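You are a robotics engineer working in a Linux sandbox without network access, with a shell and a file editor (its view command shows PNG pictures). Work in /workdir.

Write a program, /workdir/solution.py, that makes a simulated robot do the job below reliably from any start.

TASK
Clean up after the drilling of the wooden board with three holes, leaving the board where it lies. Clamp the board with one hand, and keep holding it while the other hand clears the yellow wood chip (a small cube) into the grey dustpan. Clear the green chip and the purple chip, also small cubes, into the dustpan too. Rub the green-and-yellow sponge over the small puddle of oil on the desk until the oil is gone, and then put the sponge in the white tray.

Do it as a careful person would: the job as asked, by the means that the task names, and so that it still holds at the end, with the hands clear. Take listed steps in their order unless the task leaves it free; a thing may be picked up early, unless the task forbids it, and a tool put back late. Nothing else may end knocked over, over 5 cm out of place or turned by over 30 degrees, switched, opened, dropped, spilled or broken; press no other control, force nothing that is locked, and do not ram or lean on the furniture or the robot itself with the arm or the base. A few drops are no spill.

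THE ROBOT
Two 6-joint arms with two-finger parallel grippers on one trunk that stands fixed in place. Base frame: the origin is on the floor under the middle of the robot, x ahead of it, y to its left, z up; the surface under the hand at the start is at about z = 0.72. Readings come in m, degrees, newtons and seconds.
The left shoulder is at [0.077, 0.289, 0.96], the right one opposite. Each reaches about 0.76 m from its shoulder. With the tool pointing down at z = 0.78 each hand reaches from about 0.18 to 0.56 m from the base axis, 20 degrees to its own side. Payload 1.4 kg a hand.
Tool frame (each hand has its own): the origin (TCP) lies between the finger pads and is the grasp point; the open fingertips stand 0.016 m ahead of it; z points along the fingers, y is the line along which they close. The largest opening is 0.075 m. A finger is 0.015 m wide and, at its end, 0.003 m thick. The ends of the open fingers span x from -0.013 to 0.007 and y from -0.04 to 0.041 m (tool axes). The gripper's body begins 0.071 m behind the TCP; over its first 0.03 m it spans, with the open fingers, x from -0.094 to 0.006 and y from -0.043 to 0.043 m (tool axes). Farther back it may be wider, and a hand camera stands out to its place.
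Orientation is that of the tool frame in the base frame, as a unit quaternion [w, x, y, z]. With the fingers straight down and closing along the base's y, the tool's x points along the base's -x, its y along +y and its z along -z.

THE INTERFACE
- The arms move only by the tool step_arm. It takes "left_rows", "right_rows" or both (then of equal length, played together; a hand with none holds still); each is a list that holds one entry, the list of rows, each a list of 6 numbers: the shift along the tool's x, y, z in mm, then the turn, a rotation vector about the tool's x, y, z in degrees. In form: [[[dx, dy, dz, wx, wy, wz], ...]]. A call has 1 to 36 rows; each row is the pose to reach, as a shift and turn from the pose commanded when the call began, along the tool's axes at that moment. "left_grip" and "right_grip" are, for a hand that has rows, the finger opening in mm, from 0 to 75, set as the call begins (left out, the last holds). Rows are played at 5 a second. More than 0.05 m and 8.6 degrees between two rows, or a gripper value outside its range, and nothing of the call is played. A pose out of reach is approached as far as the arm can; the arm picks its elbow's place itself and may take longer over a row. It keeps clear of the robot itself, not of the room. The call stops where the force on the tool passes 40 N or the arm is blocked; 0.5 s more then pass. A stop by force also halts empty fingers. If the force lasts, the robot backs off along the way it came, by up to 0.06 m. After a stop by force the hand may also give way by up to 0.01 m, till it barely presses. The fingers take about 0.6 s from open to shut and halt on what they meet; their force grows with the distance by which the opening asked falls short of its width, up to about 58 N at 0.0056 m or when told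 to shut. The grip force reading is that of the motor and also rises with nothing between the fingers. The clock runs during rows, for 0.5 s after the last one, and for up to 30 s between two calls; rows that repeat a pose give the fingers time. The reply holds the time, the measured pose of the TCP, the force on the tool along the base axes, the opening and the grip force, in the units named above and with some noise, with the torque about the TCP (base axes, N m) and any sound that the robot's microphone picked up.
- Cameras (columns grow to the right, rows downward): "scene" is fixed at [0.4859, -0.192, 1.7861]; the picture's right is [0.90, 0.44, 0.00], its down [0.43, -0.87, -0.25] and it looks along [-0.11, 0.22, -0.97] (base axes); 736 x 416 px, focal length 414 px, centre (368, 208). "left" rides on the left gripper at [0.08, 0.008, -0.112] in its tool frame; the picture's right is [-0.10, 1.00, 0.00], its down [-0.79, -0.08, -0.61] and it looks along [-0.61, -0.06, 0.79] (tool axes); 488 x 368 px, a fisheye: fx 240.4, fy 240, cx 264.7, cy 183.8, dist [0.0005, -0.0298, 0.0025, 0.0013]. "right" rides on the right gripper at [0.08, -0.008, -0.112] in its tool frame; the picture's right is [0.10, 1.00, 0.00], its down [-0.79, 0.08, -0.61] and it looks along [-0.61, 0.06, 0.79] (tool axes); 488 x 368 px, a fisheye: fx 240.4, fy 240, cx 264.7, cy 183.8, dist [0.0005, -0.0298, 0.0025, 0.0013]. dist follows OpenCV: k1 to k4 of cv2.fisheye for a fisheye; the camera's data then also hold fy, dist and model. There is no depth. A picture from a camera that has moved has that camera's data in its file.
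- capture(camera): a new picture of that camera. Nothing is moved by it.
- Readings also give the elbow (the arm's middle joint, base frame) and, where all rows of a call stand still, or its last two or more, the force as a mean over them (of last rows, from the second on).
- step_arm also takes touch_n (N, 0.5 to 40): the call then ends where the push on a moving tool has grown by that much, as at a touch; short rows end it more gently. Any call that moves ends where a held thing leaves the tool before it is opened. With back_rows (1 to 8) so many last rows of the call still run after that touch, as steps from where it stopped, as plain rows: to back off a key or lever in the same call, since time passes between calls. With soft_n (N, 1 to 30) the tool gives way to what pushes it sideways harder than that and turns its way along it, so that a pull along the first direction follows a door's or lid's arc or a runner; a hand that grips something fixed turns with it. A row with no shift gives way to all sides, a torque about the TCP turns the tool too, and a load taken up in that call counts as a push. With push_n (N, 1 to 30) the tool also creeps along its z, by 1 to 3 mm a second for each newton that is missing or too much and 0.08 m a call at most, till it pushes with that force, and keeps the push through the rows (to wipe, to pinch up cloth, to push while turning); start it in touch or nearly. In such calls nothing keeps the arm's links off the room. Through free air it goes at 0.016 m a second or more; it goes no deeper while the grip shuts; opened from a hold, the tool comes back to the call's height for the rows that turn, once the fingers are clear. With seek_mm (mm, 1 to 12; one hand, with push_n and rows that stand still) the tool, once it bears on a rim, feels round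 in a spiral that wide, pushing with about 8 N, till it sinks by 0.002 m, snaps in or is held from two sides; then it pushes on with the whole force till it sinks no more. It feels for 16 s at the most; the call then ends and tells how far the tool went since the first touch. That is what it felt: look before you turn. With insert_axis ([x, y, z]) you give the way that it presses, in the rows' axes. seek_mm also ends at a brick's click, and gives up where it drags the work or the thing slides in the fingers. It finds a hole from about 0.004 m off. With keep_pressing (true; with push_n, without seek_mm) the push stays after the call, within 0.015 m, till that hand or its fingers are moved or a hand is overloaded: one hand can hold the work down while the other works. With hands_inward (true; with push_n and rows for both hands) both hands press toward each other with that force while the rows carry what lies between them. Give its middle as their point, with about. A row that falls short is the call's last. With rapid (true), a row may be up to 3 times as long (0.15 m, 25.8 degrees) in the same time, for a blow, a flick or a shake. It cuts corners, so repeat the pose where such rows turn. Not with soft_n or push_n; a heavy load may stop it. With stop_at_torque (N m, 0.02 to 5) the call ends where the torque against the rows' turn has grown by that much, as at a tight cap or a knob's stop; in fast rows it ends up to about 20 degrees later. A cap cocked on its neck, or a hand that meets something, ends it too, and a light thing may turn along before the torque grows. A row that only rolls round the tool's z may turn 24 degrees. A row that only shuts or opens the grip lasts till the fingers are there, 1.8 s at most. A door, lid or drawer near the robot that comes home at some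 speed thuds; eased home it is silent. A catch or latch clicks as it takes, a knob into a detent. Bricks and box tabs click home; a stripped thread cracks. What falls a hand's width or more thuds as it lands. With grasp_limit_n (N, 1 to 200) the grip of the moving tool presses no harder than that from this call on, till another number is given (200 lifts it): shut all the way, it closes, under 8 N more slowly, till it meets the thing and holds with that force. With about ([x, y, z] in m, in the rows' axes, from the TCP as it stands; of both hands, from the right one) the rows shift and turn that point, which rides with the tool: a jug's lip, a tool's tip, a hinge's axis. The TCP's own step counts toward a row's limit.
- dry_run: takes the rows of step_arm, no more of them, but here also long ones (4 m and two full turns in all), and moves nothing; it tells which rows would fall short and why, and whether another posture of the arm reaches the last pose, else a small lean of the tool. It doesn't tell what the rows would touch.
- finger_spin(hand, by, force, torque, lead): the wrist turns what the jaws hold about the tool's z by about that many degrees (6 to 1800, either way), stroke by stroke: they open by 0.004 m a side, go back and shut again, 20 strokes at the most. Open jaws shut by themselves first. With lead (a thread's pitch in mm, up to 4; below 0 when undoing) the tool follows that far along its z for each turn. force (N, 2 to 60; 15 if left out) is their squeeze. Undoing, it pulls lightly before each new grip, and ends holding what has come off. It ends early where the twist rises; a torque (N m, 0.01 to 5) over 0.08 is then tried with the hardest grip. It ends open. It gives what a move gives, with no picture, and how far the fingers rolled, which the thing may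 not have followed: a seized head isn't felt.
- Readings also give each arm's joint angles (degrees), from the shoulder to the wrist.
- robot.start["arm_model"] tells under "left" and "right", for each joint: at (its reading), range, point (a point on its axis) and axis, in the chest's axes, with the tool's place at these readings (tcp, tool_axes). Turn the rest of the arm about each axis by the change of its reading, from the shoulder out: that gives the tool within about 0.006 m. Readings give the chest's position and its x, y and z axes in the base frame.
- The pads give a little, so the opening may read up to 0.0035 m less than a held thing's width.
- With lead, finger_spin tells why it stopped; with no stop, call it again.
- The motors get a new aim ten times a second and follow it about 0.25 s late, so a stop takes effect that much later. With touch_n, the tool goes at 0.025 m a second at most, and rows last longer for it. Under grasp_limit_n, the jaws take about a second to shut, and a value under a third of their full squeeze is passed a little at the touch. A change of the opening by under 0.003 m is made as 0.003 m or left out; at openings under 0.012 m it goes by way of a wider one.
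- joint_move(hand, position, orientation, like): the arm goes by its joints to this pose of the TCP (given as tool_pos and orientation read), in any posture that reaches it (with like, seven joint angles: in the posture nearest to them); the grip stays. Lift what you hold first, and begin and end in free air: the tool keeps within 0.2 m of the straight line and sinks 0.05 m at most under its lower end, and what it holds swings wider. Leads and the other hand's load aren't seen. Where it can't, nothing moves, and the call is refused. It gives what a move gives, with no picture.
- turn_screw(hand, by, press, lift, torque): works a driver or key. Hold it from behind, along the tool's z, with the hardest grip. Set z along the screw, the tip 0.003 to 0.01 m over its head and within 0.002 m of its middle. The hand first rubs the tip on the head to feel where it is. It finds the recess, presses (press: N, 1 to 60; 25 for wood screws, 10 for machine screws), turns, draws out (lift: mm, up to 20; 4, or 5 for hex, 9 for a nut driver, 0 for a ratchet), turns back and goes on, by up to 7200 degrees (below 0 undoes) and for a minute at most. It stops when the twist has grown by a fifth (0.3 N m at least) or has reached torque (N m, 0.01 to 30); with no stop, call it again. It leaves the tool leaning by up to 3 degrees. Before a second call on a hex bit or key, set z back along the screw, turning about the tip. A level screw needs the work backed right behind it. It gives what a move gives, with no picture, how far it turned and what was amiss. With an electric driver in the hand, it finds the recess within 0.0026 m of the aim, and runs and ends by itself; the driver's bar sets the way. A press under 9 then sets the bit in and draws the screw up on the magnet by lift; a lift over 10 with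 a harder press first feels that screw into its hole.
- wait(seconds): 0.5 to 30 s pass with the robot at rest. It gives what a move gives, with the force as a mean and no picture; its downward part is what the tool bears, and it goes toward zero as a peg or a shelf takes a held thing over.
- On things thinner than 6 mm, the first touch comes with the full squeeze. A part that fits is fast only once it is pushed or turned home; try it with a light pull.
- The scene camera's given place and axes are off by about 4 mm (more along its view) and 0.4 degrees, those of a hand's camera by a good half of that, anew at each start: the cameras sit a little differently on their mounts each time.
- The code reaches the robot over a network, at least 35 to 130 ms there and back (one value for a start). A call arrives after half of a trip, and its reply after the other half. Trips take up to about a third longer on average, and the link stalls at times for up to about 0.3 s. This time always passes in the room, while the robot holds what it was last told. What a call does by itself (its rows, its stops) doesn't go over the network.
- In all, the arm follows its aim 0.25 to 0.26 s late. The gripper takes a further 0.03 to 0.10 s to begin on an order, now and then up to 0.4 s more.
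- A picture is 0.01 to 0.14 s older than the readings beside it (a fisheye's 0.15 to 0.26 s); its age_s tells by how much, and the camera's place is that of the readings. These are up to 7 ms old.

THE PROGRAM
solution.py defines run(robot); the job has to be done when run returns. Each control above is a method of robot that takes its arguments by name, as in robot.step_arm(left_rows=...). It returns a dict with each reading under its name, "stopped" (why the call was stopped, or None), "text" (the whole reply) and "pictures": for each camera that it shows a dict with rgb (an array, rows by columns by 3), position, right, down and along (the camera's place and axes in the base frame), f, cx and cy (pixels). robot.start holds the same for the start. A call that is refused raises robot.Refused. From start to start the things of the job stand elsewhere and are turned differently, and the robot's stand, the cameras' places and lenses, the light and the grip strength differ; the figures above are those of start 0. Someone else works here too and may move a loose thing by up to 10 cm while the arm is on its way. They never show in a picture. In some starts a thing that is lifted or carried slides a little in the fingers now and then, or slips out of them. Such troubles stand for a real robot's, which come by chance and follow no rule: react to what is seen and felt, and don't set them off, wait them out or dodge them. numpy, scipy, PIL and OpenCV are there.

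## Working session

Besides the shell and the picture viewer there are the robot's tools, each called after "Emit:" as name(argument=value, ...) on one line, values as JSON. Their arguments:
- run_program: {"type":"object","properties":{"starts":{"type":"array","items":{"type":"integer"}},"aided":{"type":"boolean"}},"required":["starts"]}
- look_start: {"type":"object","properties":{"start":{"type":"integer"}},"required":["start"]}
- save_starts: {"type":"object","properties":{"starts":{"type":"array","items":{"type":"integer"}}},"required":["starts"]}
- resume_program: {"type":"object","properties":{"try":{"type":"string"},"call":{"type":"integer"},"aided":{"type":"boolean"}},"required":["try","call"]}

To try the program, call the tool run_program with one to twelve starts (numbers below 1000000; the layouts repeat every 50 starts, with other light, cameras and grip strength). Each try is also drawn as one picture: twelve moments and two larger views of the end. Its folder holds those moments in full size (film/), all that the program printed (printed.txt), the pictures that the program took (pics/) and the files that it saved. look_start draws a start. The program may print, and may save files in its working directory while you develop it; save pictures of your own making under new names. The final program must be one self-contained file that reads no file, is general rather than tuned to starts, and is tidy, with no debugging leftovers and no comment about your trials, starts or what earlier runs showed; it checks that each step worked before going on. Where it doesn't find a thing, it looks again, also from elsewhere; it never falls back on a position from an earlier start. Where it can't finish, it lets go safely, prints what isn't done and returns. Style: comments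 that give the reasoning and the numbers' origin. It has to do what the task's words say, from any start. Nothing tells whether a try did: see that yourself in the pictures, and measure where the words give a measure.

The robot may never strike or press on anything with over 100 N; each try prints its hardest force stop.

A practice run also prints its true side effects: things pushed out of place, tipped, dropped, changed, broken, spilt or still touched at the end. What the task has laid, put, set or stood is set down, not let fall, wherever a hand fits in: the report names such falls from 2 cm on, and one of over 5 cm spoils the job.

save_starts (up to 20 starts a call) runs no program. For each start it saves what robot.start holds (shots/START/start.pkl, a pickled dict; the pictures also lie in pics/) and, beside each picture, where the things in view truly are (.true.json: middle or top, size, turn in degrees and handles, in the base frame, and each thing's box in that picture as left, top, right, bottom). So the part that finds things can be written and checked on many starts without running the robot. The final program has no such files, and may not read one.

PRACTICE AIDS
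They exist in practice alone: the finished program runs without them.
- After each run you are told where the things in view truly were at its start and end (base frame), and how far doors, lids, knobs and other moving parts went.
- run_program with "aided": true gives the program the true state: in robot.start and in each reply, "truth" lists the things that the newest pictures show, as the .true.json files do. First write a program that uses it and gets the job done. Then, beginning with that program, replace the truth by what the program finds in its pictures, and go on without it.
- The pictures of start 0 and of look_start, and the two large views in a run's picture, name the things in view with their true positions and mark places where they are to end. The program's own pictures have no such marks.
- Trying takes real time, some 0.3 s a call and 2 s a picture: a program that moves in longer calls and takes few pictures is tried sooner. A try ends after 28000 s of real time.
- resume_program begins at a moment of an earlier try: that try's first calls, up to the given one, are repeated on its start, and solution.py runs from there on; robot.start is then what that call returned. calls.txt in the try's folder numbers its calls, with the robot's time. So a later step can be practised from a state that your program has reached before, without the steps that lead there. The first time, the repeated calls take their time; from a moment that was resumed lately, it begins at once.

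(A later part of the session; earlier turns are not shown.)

```bash
cd /workdir && cat src/f_job.py
```

```text
# ---------------------------------------------------------------- the job

THINGS = ("board", "pan", "tray", "sponge") + CHIPS              # what others can lie on comes first
PARK = {hand: pose([0.27, 0.47 * s, 0.98], tool_rot(20 * s)) for hand, s in SIDE.items()}    # out of the scene camera's way
LOOKOUTS = ((0.3, 0.1), (0.3, 0.3), (0.44, 0.3), (0.44, 0.1))    # for the left hand; from each it sees 0.3 m round
MIDDLE = np.array([0.45, 0.0])                # of the part of the desk that is worked on
PUDDLE = 0.0005                               # the least area of one: a third of what they measure
TRIES = 7                                     # for each step
EASY = 4.0                                    # at a lower cost than this, the other hand isn't considered


class Job:
    def __init__(self, robot):
        self.robot = robot
        self.arms = [Arm(robot, hand) for hand in SIDE]
        self.things = {}                      # the places of the things that lie about, as last seen
        self.scene, self.clutter = None, []
        self.puddle, self.rubs, self.wiped = None, 0, False
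        self.tried = []                       # poses that the hands have set out for
        self.set_down = []                    # names of the things put on the desk meanwhile

    def other(self, arm):
        return self.arms[1 - self.arms.index(arm)]

    def carrier(self, name):
        return next((arm for arm in self.arms if arm.load == name), None)

    def boxes(self, leave_out=None):
        return FIXED + self.clutter + boxes_of(self.things, leave_out)

    def lies_in(self, name, vessel):
        if name not in self.things or vessel not in self.things:
            return False
        at = inv(placed(self.things[vessel])) @ placed(self.things[name])
        if vessel == "pan":                   # its middle over the flat floor
            return np.all(np.abs(at[:2, 3]) < (0.068, 0.1))
        return np.all(np.abs(apply(at, HULL[name])[:, :2]) < (0.082, 0.057))      # all of it within the rim

    # ------------------------------------------------------------ getting about

    def travel(self, arm, T, opening=None):
        for berth in (WIDE, NARROW):
            path = route(arm.hand, joints(arm.hand, arm.at), joints(arm.hand, T), arm.tool_balls(opening or 0),
                         self.boxes(), self.other(arm).balls(), berth)
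            if path:
                q = np.vstack([between(arm.hand, a, b) for a, b in zip(path, path[1:])])
                return arm.follow(frames(arm.hand, q)[3], opening)
        raise Setback(f"the {arm.hand} arm finds no free way")

    def park(self, arm):
        if not arm.load and not arm.clamp and apart(arm.at, PARK[arm.hand])[0] > 0.02:
            arm.back_away()
            self.travel(arm, PARK[arm.hand])

    def beside(self, arm, stance):
        """Where the hand's camera sees what the held sponge hides from the hover: 0.1 m to one side,
        over the desk, and a little back, since the camera looks ahead."""
        across = stance.T[:3, 1]
        T = shifted(hover_of(stance), np.array([s * 0.1 * across + back * np.cross(UP, across) for back in (0.03, 0) for s in (1, -1)]))
        cost = 20 * np.linalg.norm(T[:, :2, 3] - MIDDLE, axis=1) + [0, 0, 1, 1]
        options = stances(arm.hand, T, cost, arm.opening, self.boxes(), [0 * UP], load_balls(arm.load, arm.hold))
        return options[0].T if options else hover_of(stance)

    # ------------------------------------------------------------ looking

    def survey(self):
        """Parks the free hands and looks from above. Gives the names of the things seen."""
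        for arm in self.arms:
            self.park(arm)
        self.scene = View(self.robot.capture(camera="scene")["pictures"]["scene"], np.vstack([arm.balls() for arm in self.arms]))
        held = [arm.load or arm.clamp and "board" for arm in self.arms]
        hidden = [name for name, place in self.things.items() if sample(self.scene.open, self.scene.project([place[:3]]))[0] < 1]
        seen = [name for name in THINGS if name not in held + hidden and self.spot(self.scene, name)]
        self.clutter = self.scene.clutter(self.things)
        if self.puddle is None:
            self.spot(self.scene, "oil")
        return seen

    def spot(self, view, name):
        """Notes where the view shows the named thing, if it does."""
        if name == "oil":
            patches = [patch for patch in view.oil(self.things) if cv2.contourArea(patch) > PUDDLE]
            if patches:
                self.puddle = (patches[0].min(0) + patches[0].max(0)) / 2
            return bool(patches)
        found = view.find(name, self.things, self.things.get(name))
        if found:
            self.things[name] = found[0]
        return bool(found)

    def locate(self, *names):
        """Makes sure that these things' places are known: from above, or else with the hands' cameras."""
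        def missing(name):
            return self.puddle is None if name == "oil" else name not in self.things and not self.carrier(name)

        if any(map(missing, names)):
            self.survey()
        for name in filter(missing, names):
            if not any(self.search(arm, name) for arm in self.arms if not arm.clamp):
                raise Setback(f"the {name} is nowhere to be seen")

    def search(self, arm, name):
        found = False
        for x, y in LOOKOUTS:
            try:
                self.travel(arm, pose([x, y * SIDE[arm.hand], 0.88], tool_rot(0)))
            except Setback:
                continue
            found = self.spot(arm.view(self.other(arm)), name)
            if found:
                break
        self.park(arm)
        return found

    def sight(self, arm, name, T, again=False, needed=True):
        """Looks at a thing with the hand's camera, maybe again from nearby. T is a pose planned for the
        thing's known place; gives what the hand has to read in order to lie so to the thing as it truly is."""
        view = arm.view(self.other(arm))
        read = view.tool
        known = expected = self.things[name]
        if again:
            expected = arm.sighting[0]
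            view.correct(*arm.sighting[1:])
        found = view.find(name, self.things, expected)
        if found:
            place, true = found[0], found[1] @ inv(arm.mount)
            period = np.radians(SYMMETRY[name])
            place[3] = known[3] + (place[3] - known[3] + period / 2) % period - period / 2
            if np.linalg.norm(place[:3] - known[:3]) > 0.035 or abs(place[3] - known[3]) > 0.3:     # beyond both cameras' errors
                self.things[name] = place
                raise Setback(f"the {name} has been moved")
            arm.sighting = (place, true[:3, 3] - read[:3, 3], true[:3, :3] @ read[:3, :3].T)
        elif needed:
            del self.things[name]
            raise Setback(f"the {arm.hand} hand doesn't see the {name}")
        place, shift, swing = arm.sighting
        seen = placed(place) @ inv(placed(known)) @ T
        # A few degrees matter less than reach and room: near their ends, the turn is left out.
        turns = Rotation.from_rotvec(np.outer((1, 0.5, 0), rotvec(swing.T @ seen[:3, :3] @ T[:3, :3].T))).as_matrix()
        options = pose(seen[:3, 3] - shift, turns @ T[:3, :3])
        q = joints(arm.hand, options)
        room = gaps(self.other(arm).balls()[None], arm_balls(arm.hand, q, arm.tool_balls()))[0]
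        return options[np.argmin([0, 0.3, 1.2] + 6 * short_of(room - GUARD, 0.03) + strain(q))]

    # ------------------------------------------------------------ planning

    def costs(self, options):
        """A stance costs more for each time it has been tried, so that a retry goes about it differently."""
        return np.array([option.cost for option in options]) + sum(0.8 * alike(options, T) for T in self.tried)

    def placing(self, arm, name, hold, spots, other_balls):
        options = placings(arm.hand, name, hold, spots, self.boxes(name)) if len(spots) else []
        if not options:
            return Stance(np.inf)
        cost = self.costs(options) + crowding(gaps(other_balls[None], bulk(options))[0])
        return options[cost.argmin()]._replace(cost=cost.min())

    def plan(self, arm, name, goals, partners=None):
        """The best way for an arm to take a thing to each of goals(arm, shut), which are sets of spots, while
        the other arm is in one of the partner stances, or where it is now. Gives cost, grasp and partner."""
        if partners is None:
            partners = [Stance(0, self.other(arm).at, balls=self.other(arm).balls())]
        picks = grasps(arm.hand, name, self.things[name], self.boxes(name))
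        best = (np.inf, None, None)
        if not picks or not partners:
            return best
        total = self.costs(picks)[:, None] + self.costs(partners) + crowding(gaps(bulk(picks), bulk(partners)))
        for _ in range(14):
            i, j = np.unravel_index(total.argmin(), total.shape)
            if total[i, j] >= best[0] - 0.3:
                break
            pick, partner = picks[i], partners[j]
            hold = hold_of(name, self.things[name], pick.T)
            puts = [self.placing(arm, name, hold, spots, partner.balls) for spots in goals(arm, pick.shut)]
            cost = total[i, j] + sum(put.cost for put in puts)
            if cost < best[0]:
                park, there, on = joints(arm.hand, np.array([PARK[arm.hand], hover_of(pick), hover_of(puts[0])]))
                empty = hand_balls(arm.hand, pick.opening)
                if (route(arm.hand, park, there, empty, self.boxes(), partner.balls)
                        and route(arm.hand, there, on, np.vstack([empty, load_balls(name, hold)]), self.boxes(name), partner.balls)):
                    best = (cost, pick, partner)
            total[np.ix_(alike(picks, pick.T), alike(partners, partner.T))] = np.inf
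        return best

    def choose(self, name, vessel, goals, partners=lambda arm: None):
        """The arm, grasp and partner stance with which to take a thing; first the arm on its vessel's side."""
        best = (np.inf, None, None, None)
        for arm in self.arms if self.things[vessel][1] > 0 else self.arms[::-1]:
            if best[0] > EASY:
                best = min(best, (*self.plan(arm, name, goals, partners(arm)), arm), key=lambda plan: plan[0])
        if best[3] is None:
            raise Setback(f"no hand has a way to take the {name} to the {vessel}")
        return best[3], best[1], best[2]

    def free_spots(self, name, towards):
        return desk_spots(name, self.scene, self.things, self.puddle, towards)

    def chip_spots(self, arm, name):
        """In the pan or, if only the other hand gets there, on the desk for that hand to take it on.
        With the yellow chip the hands then have to change over at the board, so that is a last resort."""
        pan = self.things["pan"]
        if SIDE[arm.hand] * pan[1] > 0:
            return pan_spots(pan)
        relay = self.free_spots(name, (0.4, -0.1 * SIDE[arm.hand]))
        relay[:, 4] += (15 if name == "yellow" else 1.5) + 10 * self.set_down.count(name)
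        return np.vstack([pan_spots(pan), relay])

    def sponge_spots(self, arm, shut):
        """What the sponge is still to be taken to. Held by a corner, it is first laid lengthwise before the arm."""
        if shut == BY_CORNER:
            spots = self.free_spots("sponge", (0.48, 0.2 * SIDE[arm.hand]))
            x, y = (spots[:, :2] - foot(arm.hand)[:2]).T
            spots[:, 4] += 4 * np.sin(spots[:, 3] - np.arctan2(y, x)) ** 2 + 10 * self.set_down.count("sponge")
            return [spots if self.set_down.count("sponge") < 3 else []]
        oil = [] if self.wiped or self.puddle is None else [wipe_spots(self.puddle, self.boxes("sponge"))]
        return oil + [tray_spots(self.things["tray"])]

    def clamp_options(self, arm):
        """The stances in which this arm could hold the board; one that it is in saves letting go."""
        options = clamps(arm.hand, self.things["board"], self.boxes(), self.boxes("board"))
        if arm.clamp:
            return [arm.clamp._replace(cost=0, balls=arm.balls())] + [option._replace(cost=option.cost + 6) for option in options]
        tight = np.minimum(crowding(gaps(self.other(arm).balls()[None], bulk(options))[0]), 5) if options else []
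        return [option._replace(cost=option.cost + extra) for option, extra in zip(options, tight)]

    # ------------------------------------------------------------ taking and putting

    def approach(self, arm, name, stance):
        """Goes to the stance, steered by a look from the hover and another from halfway down."""
        self.tried.append(stance.T)
        arm.spread = stance.opening
        self.travel(arm, hover_of(stance), arm.spread)
        arm.hover = shifted(self.sight(arm, name, stance.T), stance.way)
        arm.settle(arm.hover, 0.004)
        arm.settle(shifted(arm.hover, -0.5 * stance.way), 0.004)
        # If the second look fails twice at this stance, the view is to blame, and the first one has to do.
        T = self.sight(arm, name, stance.T, again=True, needed=sum(alike([stance], T)[0] for T in self.tried) < 2)
        arm.hover = shifted(T, stance.way)
        arm.settle(shifted(T, 0.5 * stance.way), 0.004)
        arm.settle(T)
        if apart(arm.at, T)[0] > 0.007:       # half of the room that the open fingers leave on either side
            raise Setback(f"the {arm.hand} hand doesn't get to the {name}")

    def clamp(self, arm, stance):
        """Pinches the board. If the other hand holds it, that one lets go only afterwards, room permitting."""
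        other = self.other(arm)
        if not (arm.clamp and arm.clamp.T is stance.T):
            self.unclamp(arm)
            if gaps(other.balls()[None], stance.balls[None])[0, 0] < GUARD + 0.01:
                self.unclamp(other)
            self.approach(arm, "board", stance)
            arm.grip(0, 20)
            if not arm.holds():
                raise Setback(f"the {arm.hand} hand has missed the board")
            arm.clamp = stance
        self.unclamp(other)

    def unclamp(self, arm):
        if arm.clamp:
            arm.grip(arm.spread)
            arm.clamp = None
            self.park(arm)

    def check_grips(self):
        reply = self.robot.wait(seconds=0.5)
        for arm in self.arms:
            arm.read(reply)
            if (arm.load or arm.clamp) and not arm.holds():
                raise Setback(f"the {arm.hand} hand has lost the {arm.load or 'board'}")

    def take(self, arm, name, stance):
        self.approach(arm, name, stance)
        self.check_grips()
        arm.grip(stance.shut, 30)
        arm.load, arm.hold = name, hold_of(name, self.things.pop(name), stance.T)
        if not arm.holds():
            raise Setback(f"the {arm.hand} hand has missed the {name}")
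        arm.back_away()

    def put(self, arm, spots):
        """Sets the load down at the best of the spots, and looks where it lies."""
        name = arm.load
        stance = self.placing(arm, name, arm.hold, spots, self.other(arm).balls())
        if stance.cost == np.inf:
            raise Setback(f"the {arm.hand} hand has no way to set the {name} down")
        self.tried.append(stance.T)
        at = stance.T @ arm.hold
        height = surface(self.things, name, at[:2, 3])
        T, doubt = stance.T, 0.008
        if height == DESK:                    # nothing to steer by, and the height is the less sure
            self.travel(arm, hover_of(stance))
            doubt = 0.02
        elif height == DESK + TRAY_FLOOR:
            self.travel(arm, self.beside(arm, stance))
            T = self.sight(arm, "tray", stance.T)
            self.travel(arm, shifted(T, stance.way))
            self.sight(arm, "tray", stance.T, again=True, needed=False)          # to tell if it has been moved meanwhile
        else:
            self.travel(arm, hover_of(stance))
            T = self.sight(arm, "pan", stance.T)
        arm.hover = shifted(T, stance.way)
        arm.settle(arm.hover, 0.004)
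        arm.settle(shifted(T, doubt * UP), 0.004)
        arm.press(round(2 * doubt / 0.003) + 4)
        self.check_grips()
        arm.grip(arm.spread if height == DESK else stance.opening)
        arm.load, self.things[name] = None, np.r_[at[:2, 3], height, np.arctan2(at[1, 0], at[0, 0])]
        if height == DESK:
            self.set_down.append(name)
        arm.back_away()
        found = arm.view(self.other(arm)).find(name, self.things, self.things[name])
        there = found and np.linalg.norm(found[0][:2] - self.things[name][:2]) < 0.035
        if name not in self.survey() and not there:
            del self.things[name]
            self.locate(name)

    # ------------------------------------------------------------ wiping

    def wipe_stance(self, arm, middle):
        stance = self.placing(arm, "sponge", arm.hold, wipe_spots(middle, self.boxes()), self.other(arm).balls())
        if stance.cost == np.inf:
            raise Setback(f"the {arm.hand} hand has no way to get the sponge to the oil")
        return stance

    def oil_left(self, arm, stance):
        """The points of oil that the hand sees where the puddle was, and the area of their patches."""
        self.travel(arm, self.beside(arm, stance))
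        view = arm.view(self.other(arm))
        near = 0.07                           # the puddle's own 35 mm, the hand's error and what a stroke smears
        patches = [patch for patch in view.oil(self.things) if np.linalg.norm(patch.mean(0) - self.puddle) < near]
        points = np.vstack(patches + [view.drops(self.things)])
        return points[np.linalg.norm(points - self.puddle, axis=1) < near], sum(map(cv2.contourArea, patches))

    def rub(self, arm, stance, error, aside):
        """Lets the sponge sink onto the desk by a light push, then rubs at that height: under a lasting
        push it would sink to the fingertips and drag. The hand reads off by error; aside is where to rub."""
        T = shifted(stance.T, [*error, 0])
        self.travel(arm, shifted(T, stance.way))
        arm.hover = shifted(T, stance.way)
        arm.settle(shifted(T, 0.008 * UP), 0.004)
        arm.press(10)
        at = stance.T @ arm.hold
        shifts = strokes(np.arctan2(at[1, 0], at[0, 0]), carried(stance.T, arm.tool_balls()), self.boxes(), aside)
        arm.follow(shifted(arm.at, shifts))
        arm.back_away()

    # ------------------------------------------------------------ the steps

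    def clear(self, name):
        """Brings a chip into the pan, the yellow one with the board held. A relay takes two rounds."""
        def goals(arm, shut):
            return [self.chip_spots(arm, name)]

        for _ in range(3):
            self.locate("pan", name, *["board"] * (name == "yellow"))
            if self.lies_in(name, "pan"):
                return
            arm = self.carrier(name)
            if arm is None and name == "yellow":
                arm, _, partner = self.choose(name, "pan", goals, lambda arm: self.clamp_options(self.other(arm)))
                self.clamp(self.other(arm), partner)
                pick = self.plan(arm, name, goals)[1]            # anew, for the clamp as it has turned out
                if pick is None:
                    self.unclamp(self.other(arm))
                    raise Setback("the hand on the board is in the way")
                self.take(arm, name, pick)
            elif arm is None:
                arm, pick, _ = self.choose(name, "pan", goals)
                self.take(arm, name, pick)
            elif name == "yellow" and not self.other(arm).clamp:
                self.put(arm, self.free_spots(name, arm.at[:2, 3]))      # the board has got away: begin again
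                continue
            self.put(arm, self.chip_spots(arm, name))
        if not self.lies_in(name, "pan"):
            raise Setback(f"the {name} chip isn't in the pan")

    def sponge_in_hand(self):
        """The arm that holds the sponge across its width, after taking it if need be."""
        for _ in range(3):
            self.locate("sponge", "tray")
            arm = self.carrier("sponge")
            if arm is None:
                arm, pick, _ = self.choose("sponge", "tray", self.sponge_spots)
                self.take(arm, "sponge", pick)
            if arm.opening > (ACROSS + BY_CORNER) / 2:
                return arm
            self.put(arm, *self.sponge_spots(arm, BY_CORNER))
        raise Setback("the sponge can't be taken across its width")

    def wipe(self):
        """Rubs where the hand's camera shows oil until it shows none."""
        if self.wiped:
            return
        self.locate("oil")
        arm = self.sponge_in_hand()
        stance = self.wipe_stance(arm, self.puddle)
        error = np.zeros(2)
        for _ in range(5):
            points, area = self.oil_left(arm, stance)
            if self.rubs and len(points) == 0 or self.rubs >= 4 and area < 0.00002:      # then it's a mark in the wood
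                self.wiped = True
                return
            off = (points.min(0) + points.max(0)) / 2 - self.puddle if len(points) else error
            if not self.rubs:                 # the whole puddle is the landmark that tells the hand's error
                error = off = off if area > PUDDLE else error
            self.rub(arm, stance, error, off - error)
            self.rubs += 1
        raise Setback("the oil doesn't come off")

    def stow_sponge(self):
        self.locate("sponge", "tray")
        if not self.lies_in("sponge", "tray"):
            self.put(self.sponge_in_hand(), tray_spots(self.things["tray"]))
        if not self.lies_in("sponge", "tray"):
            raise Setback("the sponge isn't in the tray")

    def free_hands(self):
        """Sets down whatever is still carried, lets go of the board and parks."""
        for arm in self.arms:
            if arm.load:
                self.put(arm, self.free_spots(arm.load, arm.at[:2, 3]))
        for arm in self.arms:
            self.unclamp(arm)
            self.park(arm)

    def recover(self):
        """After a setback: empty fingers open, the hands back away, and the desk is looked at anew."""
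        reply = self.robot.wait(seconds=0.5)
        for arm in self.arms:
            arm.read(reply)
            if not ((arm.load or arm.clamp) and arm.holds()):
                arm.load = arm.clamp = None
                if arm.hover is not None:
                    arm.grip(arm.spread)
            if not arm.clamp:
                arm.back_away()
        self.survey()

    def attempt(self, step, *args):
        for tries in range(TRIES):
            try:
                if tries:
                    self.recover()
                return step(*args)
            except (Setback, self.robot.Refused) as why:
                print("Setback:", why)

    def undone(self):
        left = [f"the {name} chip isn't in the dustpan" for name in CHIPS if not self.lies_in(name, "pan")]
        return left + ["the oil isn't wiped up"] * (not self.wiped) + ["the sponge isn't in the tray"] * (not self.lies_in("sponge", "tray"))

    def run(self):
        self.attempt(self.survey)
        for _ in range(2):                    # the second round mends what the last look shows to be amiss
            for name in CHIPS:
                self.attempt(self.clear, name)
                self.attempt(self.free_hands)
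            for step in (self.wipe, self.stow_sponge, self.free_hands):
                self.attempt(step)
            if not self.undone():
                print("The job is done.")
                return
        print("Not done:", "; ".join(self.undone()) + ".")


def run(robot):
    Job(robot).run()
```

```bash
cd /workdir && cat src/c_vis.py
```

```text
# ---------------------------------------------------------------- the things' shapes
# All in the thing's own frame (origin under its middle), measured in the cameras' pictures.

CHIPS = ("yellow", "green", "purple")
CHIP = 0.03                                   # edge of a chip
BOARD = (0.064, 0.2, 0.026)
SPONGE = (0.09, 0.06, 0.032)
PAN_FLOOR, TRAY_FLOOR = 0.005, 0.004
SQUARE_HOLE, ROUND_HOLE, OBLONG_HOLE = -0.07, -0.014, 0.054    # along the board; all 0.034 wide


def corners(x, y, z0, z1):
    return grid((-x / 2, x / 2), (-y / 2, y / 2), (z0, z1)).T


def rounded(x, y, r, z):
    a = np.radians([0, 45, 90])
    quarter = np.c_[x / 2 - r + r * np.cos(a), y / 2 - r + r * np.sin(a), [z] * 3]
    return np.vstack([quarter * [i, j, 1] for i in (1, -1) for j in (1, -1)])


def ring(points):
    return np.stack([points, np.roll(points, -1, 0)], 1)


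def board_rims():
    """The rims of the holes, and for each piece of rim the middle of its hole. The square one comes last."""
    a = np.radians(np.arange(0, 360, 30))
    square = np.array([[-1, -1, 0], [1, -1, 0], [1, 1, 0], [-1, 1, 0]])
    circle = 0.0174 * np.c_[np.cos(a), np.sin(a), 0 * a]
    middles = np.array([[0, y, BOARD[2]] for y in [OBLONG_HOLE] * 4 + [ROUND_HOLE] * 12 + [SQUARE_HOLE] * 4])
    return np.vstack([ring(square * [0.017, 0.032, 0]), ring(circle), ring(square * 0.017)]) + middles[:, None], middles


RIMS = board_rims()
HULL = {name: corners(CHIP, CHIP, 0, CHIP) for name in CHIPS}
HULL["board"] = corners(BOARD[0], BOARD[1], 0, BOARD[2])
HULL["sponge"] = np.vstack([rounded(0.092, 0.062, 0.007, z) for z in (0.026, 0.032)])   # its green layer
HULL["tray"] = rounded(0.169, 0.119, 0.015, 0.032)               # its rim; the walls mirror the wood
HULL["pan"] = np.array([[x, y, z] for y in (-0.121, 0.121)       # the lip is at +x, the handle at -x
                        for x, z in ((-0.082, 0), (-0.08, 0.051), (0, 0.043), (0.132, 0.002))])
# The point that a thing's patch of colour is centred on, and that patch's area from above.
PATCH = {name: ((0, 0, CHIP / 2), 0.0011) for name in CHIPS}
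PATCH.update(board=((0, OBLONG_HOLE, BOARD[2]), 0.0021), sponge=((0, 0, 0.03), 0.0057),
             tray=((0, 0, 0.02), 0.018), pan=((0, 0, 0.01), 0.038))
SYMMETRY = dict({name: 90 for name in CHIPS}, board=360, pan=360, sponge=180, tray=180)
# The mix of red, green and blue that is higher inside a thing's outline than on the desk.
CONTRAST = dict(yellow=(0.2, 0.85, -1), green=(-1, 0, 0), purple=(0, -1, 0), sponge=(-1, 0, 0),
                tray=(-0.7, 0, 0.7), pan=(-1, 0, 0.2), board=(0, -1, 0))
WORK_AREA = np.array([[0.12, -0.5], [0.92, 0.5]])              # about what the two arms reach


def outline(name, place, eye, covered=True):
    """A thing's edges as seen from eye, in its own frame, and for each a point on its inner side."""
    if name == "board":                       # wood on wood: only the holes stand out, unless a chip covers one
        return [part[:-4] if covered else part for part in RIMS]
    V = HULL[name]
    d = V - apply(inv(placed(place)), eye)
    z = d.mean(0) / np.linalg.norm(d.mean(0))
    across = np.linalg.svd(z[None])[2][1:]
    flat = d @ across.T / np.maximum(d @ z, 1e-3)[:, None]
    order = cv2.convexHull(flat.astype(np.float32), returnPoints=False)[:, 0]
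    return ring(V[order]), np.tile(V.mean(0), (len(order), 1))


def surface(things, name, xy):
    """Height of what the named thing rests on at xy."""
    for base, low, high, top in (("board", (-0.032, -0.1), (0.032, 0.1), BOARD[2]),
                                 ("pan", (-0.08, -0.12), (0.1, 0.12), PAN_FLOOR),
                                 ("tray", (-0.073, -0.048), (0.073, 0.048), TRAY_FLOOR)):
        if name not in ("board", "pan", "tray") and base in things:
            p = apply(inv(placed(things[base])), [xy[0], xy[1], 0])[:2]
            if within(p, (low, high)):
                return DESK + top
    return DESK


# ---------------------------------------------------------------- seeing

def sample(image, uv):
    uv = np.asarray(uv, np.float32)
    flat = uv.reshape(len(uv), -1, 2)
    out = cv2.remap(image, flat, None, cv2.INTER_LINEAR, borderMode=cv2.BORDER_REPLICATE)
    return out.reshape(uv.shape[:-1] + image.shape[2:])


def contours(mask, least):
    """The outlines of those patches that are at least so many pixels thick."""
    mask = cv2.morphologyEx(mask.astype(np.uint8), cv2.MORPH_OPEN, np.ones((least, least), np.uint8))
    return cv2.findContours(mask, cv2.RETR_EXTERNAL, cv2.CHAIN_APPROX_NONE)[0]


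def within(points, bounds):
    return np.all(points > bounds[0]) and np.all(points < bounds[1])


def camera_pose(picture):
    u, _, vt = np.linalg.svd(np.stack([picture["right"], picture["down"], picture["along"]], 1))
    return pose(picture["position"], u @ vt)


class View:
    """One picture. Colours are taken relative to the desk's, which undoes light and colour cast."""

    def __init__(self, picture, arms=(), mount=None, opening=0.0):
        self.rgb = np.asarray(picture["rgb"])
        self.T = camera_pose(picture)
        self.f = np.array([picture["f"], picture.get("fy", picture["f"])], float)
        self.c = np.array([picture["cx"], picture["cy"]], float)
        self.k = np.array(picture["dist"], float) if picture.get("model") == "fisheye" else None
        self.tool = None if mount is None else self.T @ inv(mount)
        self.doubt = 10 if mount is None else 54                 # px; a hand is off by up to 6 degrees and 25 mm
        self.covered = True                   # whether the yellow chip may lie on the board's square hole
        image = cv2.GaussianBlur(self.rgb.astype(np.float32), (0, 0), 0.8) + 2
        self.open = np.zeros(image.shape[:2], np.float32)        # 1 where the desk can be seen
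        self.open[3:-3, 3:-3] = 1
        for *middle, radius in arms:
            ahead = apply(inv(self.T), middle)[2]
            if ahead > 2 * radius:
                cv2.circle(self.open, self.project(middle).round().astype(int), int(self.f[0] * (radius + 0.006) / ahead), 0, -1)
        if mount is not None:
            self.open[self.own_hand(mount, opening) > 0] = 0
            v, u = np.indices(self.open.shape)
            self.open[np.hypot(u - self.c[0], v - self.c[1]) > 1.04 * self.f[0]] = 0      # beyond the lens's circle
        r, g, b = np.moveaxis(image, -1, 0)
        wood = (self.open > 0) & (g > 70) & (r > 1.35 * b) & (r < 3.5 * b) & (r > 0.9 * g) & (r < 1.5 * g)
        self.image = image / np.median(image[wood] if wood.any() else image[self.open > 0], 0)
        logs = np.log(self.image + 0.02)
        self.light = logs[..., 1]
        self.red, self.blue = logs[..., 0] - self.light, logs[..., 2] - self.light
        self.tint = self.blue + 1.2 * self.red                   # low on oil, but not in shade, which also reddens
        self.pale = self.blue > 0.2 + 0.35 * np.clip(self.light, 0, 0.35)     # more so than the desk's sheen

    def correct(self, shift, swing):
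        """Takes over the hand's error as a look from nearby has shown it."""
        true = pose(self.tool[:3, 3] + shift, swing @ self.tool[:3, :3])
        self.T, self.tool, self.doubt = true @ inv(self.tool) @ self.T, true, 24

    def project(self, points, T=None):
        T = self.T if T is None else T
        X = (np.asarray(points, float) - T[:3, 3]) @ T[:3, :3]
        if self.k is None:
            return X[..., :2] / X[..., 2:] * self.f + self.c
        r = np.maximum(np.hypot(X[..., 0], X[..., 1]), 1e-9)
        angle = np.minimum(np.arctan2(r, X[..., 2]), 1.8)        # the lens model folds back farther out
        return X[..., :2] * (angle * self.stretch(angle) / r)[..., None] * self.f + self.c

    def stretch(self, angle):
        return np.polyval(np.r_[self.k[::-1], 1], angle ** 2)

    def on_plane(self, uv, z):
        """Where the rays of these pixels meet the level z (far off, for rays that don't)."""
        m = (np.asarray(uv, float) - self.c) / self.f
        ahead = np.ones_like(m[..., :1])
        if self.k is not None:
            angle = bent = np.maximum(np.linalg.norm(m, axis=-1, keepdims=True), 1e-9)
            for _ in range(8):
                angle = bent / self.stretch(angle)
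            m, ahead = m * np.sin(angle) / bent, np.cos(angle)
        d = np.concatenate([m, ahead], -1) @ self.T[:3, :3].T
        return self.T[:3, 3] + d * (z - self.T[2, 3]) / np.minimum(d[..., 2:], -1e-3)

    def own_hand(self, mount, opening):
        """The pixels that the camera's own gripper covers."""
        finger = np.array([[0.008, 0, 0.017], [-0.012, 0, 0.017], [0.008, 0.004, 0.017], [0.008, 0.025, -0.055],
                           [0.008, 0.025, -0.066], [0.008, 0, -0.066], [-0.094, 0, -0.06]]) + [0, opening / 2, 0]
        body = grid((0.009, -0.094), (-0.055, 0.055), (-0.062, -0.2)).T
        mask = np.zeros(self.rgb.shape[:2], np.uint8)
        for V in (finger, finger * [1, -1, 1], body):
            dense = np.linspace(V[:, None], V[None], 5).reshape(-1, 3)
            cv2.fillConvexPoly(mask, cv2.convexHull(self.project(dense, mount).round().astype(np.int32)), 1)
        return cv2.dilate(mask, np.ones((9, 9), np.uint8))

    def colour(self, name):
        """The pixels that have the thing's colour. The limits lie about halfway to the desk's."""
        light, red, blue = self.light, self.red, self.blue
        if name == "purple":
            return (red > 0.45) & (blue > 0.6) & (light + red > -1.7)
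        if name in ("green", "sponge"):
            return (red < -0.5) & (light > -1.9)
        if name == "yellow":                  # in the shade, lit by the desk, wood is nearly as yellow
            return (blue < -0.8 + np.clip(1.75 * light, -0.7, 0)) & (np.abs(red - 0.1) < 0.22) & (light > -1.3)
        if name == "board":                   # a hole: wood, darker than all within a hole's width
            width = int(0.05 * self.f[0] / (self.T[2, 3] - DESK)) | 1
            around = cv2.morphologyEx(light, cv2.MORPH_CLOSE, cv2.getStructuringElement(cv2.MORPH_ELLIPSE, (width, width)))
            return (light < around - 0.2) & (blue < 0.15) & (red > 0)
        return self.pale & (red < 0) & (light > -0.9)            # the pan's and the tray's grey

    def patches(self, name):
        """Middles of the patches of colour that are about the thing's size."""
        anchor, area = PATCH[name]
        found = []
        for contour in contours(self.colour(name) * self.open, 3):
            points = self.on_plane(contour[:, 0], DESK + anchor[2])
            m = cv2.moments((points[:, :2] * 1000).astype(np.float32))
            if 0.2 < m["m00"] * 1e-6 / area < (4 if name in CHIPS else 2):
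                xy = np.array([m["m10"], m["m01"]]) / m["m00"] / 1000
                if within(xy, WORK_AREA):
                    found.append(self.project([xy[0], xy[1], DESK + anchor[2]]))
        return found

    def edge_samples(self, name, place, T=None):
        """Points along the outline: in the thing's frame, in the picture, and their outward normals."""
        T = self.T if T is None else T
        at = placed(place)
        edges, inner = outline(name, place, T[:3, 3], self.covered)
        ends = self.project(apply(at, edges), T)
        counts = np.clip(np.linalg.norm(ends[:, 1] - ends[:, 0], axis=1) / 3, 1, 12).astype(int)
        k = np.repeat(np.arange(len(edges)), counts)
        along = edges[k, 1] - edges[k, 0]
        P = edges[k, 0] + np.concatenate([0.1 + 0.8 * (np.arange(n) + 0.5) / n for n in counts])[:, None] * along
        uv = self.project(apply(at, P), T)
        t = self.project(apply(at, P + 0.01 * along), T) - uv
        N = np.c_[t[:, 1], -t[:, 0]] / np.maximum(np.linalg.norm(t, axis=1, keepdims=True), 1e-9)
        inward = self.project(apply(at, P + 0.01 * (inner[k] - P)), T) - uv
        return P, uv, N * -np.sign((inward * N).sum(1))[:, None]

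    def match(self, name, guesses, span):
        """Slides the outline of each guessed place by up to span pixels; gives the best score, place and shift."""
        if name == "board":
            inside = -np.clip(self.light, -1.2, 0.4) / 0.25
        elif name == "pan":                   # grey, or the black of its lip and shaded walls
            inside = self.pale | (self.light < -1.1)
        else:
            inside = self.colour(name)
        blur = 1.0 if self.tool is None else 1.8                 # a hand's unknown tilt distorts the outline
        inside = cv2.GaussianBlur(inside.astype(np.float32), (0, 0), blur)
        steps = np.linspace(-span, span, 2 * int(np.ceil(span / 2)) + 1)
        shifts = grid(steps, steps).T[:, None]
        best = (-1.0, None, None)
        for place in guesses:
            at = placed(place)
            _, uv, N = self.edge_samples(name, place)
            seen = sample(self.open, uv + shifts)
            step = np.clip(sample(inside, uv - 2.5 * blur * N + shifts) - sample(inside, uv + 2.5 * blur * N + shifts), -0.3, 1)
            score = (step * seen).sum(1) / np.maximum(seen.sum(1), 0.4 * len(uv))
            if name == "pan":                 # its outline is nearly square: the black lip tells the front
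                lip, floor = (sample(self.light, self.project(apply(at, grid([x], (-0.08, -0.04, 0, 0.04, 0.08), [0.004]).T)) + shifts)
                              for x in (0.11, 0.06))
                score = 0.7 * score + 0.3 * np.clip(floor - lip, 0, 1).mean(1)
            score -= 0.04 * np.linalg.norm(shifts[:, 0], axis=1) / span      # no sliding along a half-hidden outline
            i = score.argmax()
            if score[i] > best[0]:
                best = (score[i], place, shifts[i, 0])
        return best

    def edges_near(self, name, place, T, reach):
        """For each point of the outline the sharpest step of colour within reach pixels across it."""
        P, uv, N = self.edge_samples(name, place, T)
        steps = np.arange(-reach - 1, reach + 1.01, 0.5)
        profile = sample(self.image, uv[:, None] + steps[:, None] * N[:, None]) @ np.array(CONTRAST[name])
        drop, at = profile[:, :-4] - profile[:, 4:], steps[2:-2]
        i = np.clip((drop * np.exp(-0.5 * (at / reach) ** 2)).argmax(1), 1, len(at) - 2)
        a, b, c = (drop[np.arange(len(drop)), i + j] for j in (-1, 0, 1))
        offset = at[i] + 0.5 * np.clip(0.5 * (a - c) / np.minimum(a - 2 * b + c, -1e-6), -1, 1)
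        seen = sample(self.open, uv) > 0.99
        return P, uv + offset[:, None] * N, N, seen * np.clip((b - 0.03) / 0.07, 0, 1), seen

    def fit(self, name, place, shift):
        """Fits the thing's place to its edges. A hand's true height and tilt differ from the readings
        by some mm and degrees, so they are fitted too. Gives the share of the outline that fits,
        the place, and the true pose of the camera."""
        pivot = (self.T if self.tool is None else self.tool)[:3, 3]
        spread = np.r_[0.05, 0.05, 0.5, (0.009, 0.045, 0.045) if self.tool is not None else (1e-6,) * 3]

        def unpack(x):
            R = Rotation.from_rotvec([x[4], x[5], 0]).as_matrix()
            camera = pose(pivot + R @ (self.T[:3, 3] - pivot) + x[3] * UP, R @ self.T[:3, :3])
            return place + [x[0], x[1], 0, x[2]], camera

        def miss(x):
            at, camera = unpack(x)
            return ((self.project(apply(placed(at), P), camera) - uv) * N).sum(1)

        def solve(x, weight, outlier):
            for _ in range(3):
                r = miss(x)
                J = np.stack([(miss(x + e) - r) / 1e-5 for e in np.eye(6) * 1e-5], 1)
                w = weight / (1 + (r / outlier) ** 2) ** 2 / 1.5 ** 2              # edges are good to 1.5 px
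                x = x - np.linalg.solve(J.T @ (J * w[:, None]) + np.diag(spread ** -2.0), J.T @ (w * r) + x / spread ** 2)
            return x

        P, uv, N = self.edge_samples(name, place)
        uv = uv + shift
        x = solve(np.zeros(6), 0.1 * sample(self.open, uv) + 0.01, np.inf)         # first the outline as it was matched
        for reach in (10, 8, 6, 4, 2.5, 2.5) if self.tool is not None else (3, 2.5, 2):
            P, uv, N, weight, seen = self.edges_near(name, *unpack(x), reach)
            x = solve(x, weight, 0.35 * reach)
        share = (weight * (np.abs(miss(x)) < 1.3)).sum() / max(seen.sum(), 0.4 * len(seen))
        return (share, *unpack(x))

    def find(self, name, things, expected=None):
        """Looks for a thing: all over the picture, or round the place where it is expected.
        Gives its place and the camera's true pose, or None."""
        anchor = np.array(PATCH[name][0])
        self.covered = "yellow" not in things or things["yellow"][2] == DESK + BOARD[2]
        found = []

        def judge(score, place, shift):
            if score > 0.45:
                share, place, camera = self.fit(name, place, shift)
                afloat = abs(place[2] - surface(things, name, place[:2])) > 0.01
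                # A corner of the sponge has the colours of two of the chips.
                on_sponge = name in CHIPS and "sponge" in things and np.all(np.abs(apply(inv(placed(things["sponge"])), place[:3])) < (0.05, 0.035, 1))
                if share > 0.45 and not afloat and not on_sponge:
                    in_view = sample(self.open, self.edge_samples(name, place, camera)[1]).mean()
                    found.append((score + share + 0.5 * in_view, place, camera))

        if expected is not None:
            judge(*self.match(name, [expected + [0, 0, 0, a] for a in np.radians([-8, -4, 0, 4, 8])], self.doubt))
        if not found or found[0][0] < 1.75:
            for uv in self.patches(name):
                z = surface(things, name, self.on_plane(uv, DESK + BOARD[2] + anchor[2]))
                if z != DESK + BOARD[2]:
                    z = surface(things, name, self.on_plane(uv, DESK + anchor[2]))
                middle = self.on_plane(uv, z + anchor[2])
                yaws = np.radians(np.arange(0, SYMMETRY[name], 6))
                guesses = [np.r_[middle - turn(2, yaw) @ anchor, yaw] for yaw in yaws]
                span = {"pan": 0.04, "tray": 0.025}.get(name, 0.012) * self.f[0] / np.linalg.norm(middle - self.T[:3, 3])
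                judge(*self.match(name, guesses, span))
        return max(found, key=lambda entry: entry[0])[1:] if found else None

    def bare(self, things):
        """The pixels of the desk that neither an arm nor a known thing covers."""
        parts = contours((self.wood() & (self.light > -0.5)) * self.open, 7)      # the floor is brown too, but darker
        largest = max(map(cv2.contourArea, parts), default=0)
        mask = np.ones(self.open.shape, np.uint8)
        if largest:
            cv2.fillConvexPoly(mask, cv2.convexHull(np.vstack([c for c in parts if cv2.contourArea(c) > largest / 10])), 0)
        for name, place in things.items():
            for V in [HULL[name]] + [corners(sx, sy, 0, top) + [x, y, 0] for x, y, sx, sy, top in BOXES[name]]:
                V = apply(placed(place), V + 0.007 * np.sign(V - V.mean(0)))
                cv2.fillConvexPoly(mask, cv2.convexHull(self.project(V).round().astype(np.int32)), 1)
        return (self.open > 0) & (mask == 0)

    def wood(self):
        return (np.abs(self.red - 0.08) < 0.25) & (self.blue > -0.8) & ~self.pale & (self.light > -1)

    def on_desk(self, contour):
        return self.on_plane(contour[:, 0], DESK)[:, :2].astype(np.float32)

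    def oil(self, things):
        """The outlines of the patches of oil, the largest first. Oil takes a third of the blue out
        of the wood's colour, with a sharp rim, whereas the light that yellow things throw on it
        fades softly. A glare counts where oil is beside it."""
        bare = self.bare(things)
        size = 0.05 * self.f[0] / (self.T[2, 3] - DESK)
        desk = bare & self.wood()
        oily = np.zeros_like(desk)
        for _ in range(2):                    # compared with the dry wood round about
            dry = (desk & ~oily).astype(np.float32)
            light, tint = (values - cv2.GaussianBlur(values * dry, (0, 0), size) / (cv2.GaussianBlur(dry, (0, 0), size) + 1e-6)
                           for values in (self.light, self.tint))
            oily = desk & (tint < -0.17) & (np.abs(light) < 0.3)
        near = cv2.distanceTransform(1 - oily.astype(np.uint8), cv2.DIST_L2, 3) < 0.35 * size
        glare = bare & near & (light > 0.05) & (tint > 0.1)
        rim = cv2.morphologyEx(self.tint, cv2.MORPH_GRADIENT, np.ones((5, 5)))
        found = []
        for contour in contours(cv2.morphologyEx((oily | glare).astype(np.uint8), cv2.MORPH_CLOSE, np.ones((4, 4))), 3):
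            u, v = contour[:, 0].T
            points = self.on_desk(contour)
            if np.percentile(rim[v, u], 35) > 0.18 and within(points, WORK_AREA):
                found.append(points)
        return sorted(found, key=cv2.contourArea, reverse=True)

    def drops(self, things):
        """The points of oil that are too small for an outline, yellow or glinting. A drop of 2 mm
        changes the tint by 0.27; the camera's grain changes it by 0.15 at most."""
        block = np.ones((11, 11), np.uint8)
        wood = cv2.morphologyEx(self.wood().astype(np.uint8), cv2.MORPH_CLOSE, block)
        desk = cv2.erode(wood & self.bare(things), block) > 0
        change = np.maximum(*(cv2.morphologyEx(self.tint, way, block) for way in (cv2.MORPH_BLACKHAT, cv2.MORPH_TOPHAT)))
        v, u = np.nonzero(desk & (change > 0.2))
        return self.on_plane(np.c_[u, v], DESK)[:, :2]

    def clutter(self, things):
        """Boxes round whatever else lies on the desk, which is neither wood, shade nor oil. Heights can't
        be seen from above, so a thing is taken to be as high as it is wide, up to 0.06 m."""
        foreign = self.pale | (np.abs(self.red - 0.08) > 0.3) | (self.blue < -1.1) | (self.light < -1.5)
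        oil = self.oil(things)
        known = np.array([place[:2] for place in things.values()]).reshape(-1, 2)
        boxes = []
        for contour in contours(self.bare(things) & foreign, 4):
            points = self.on_desk(contour)
            (x, y), size, yaw = cv2.minAreaRect(points)
            covers = np.abs((known - (x, y)) @ turn(2, np.radians(yaw))[:2, :2]) < np.array(size) / 2 + 0.02
            if (any(within(p, WORK_AREA) for p in points) and not covers.all(1).any()
                    and all(cv2.pointPolygonTest(patch, (x, y), True) < -0.015 for patch in oil)):
                boxes.append((x, y, np.radians(yaw), size[0] / 2, size[1] / 2, DESK + min(*size, 0.06)))
        return boxes
```

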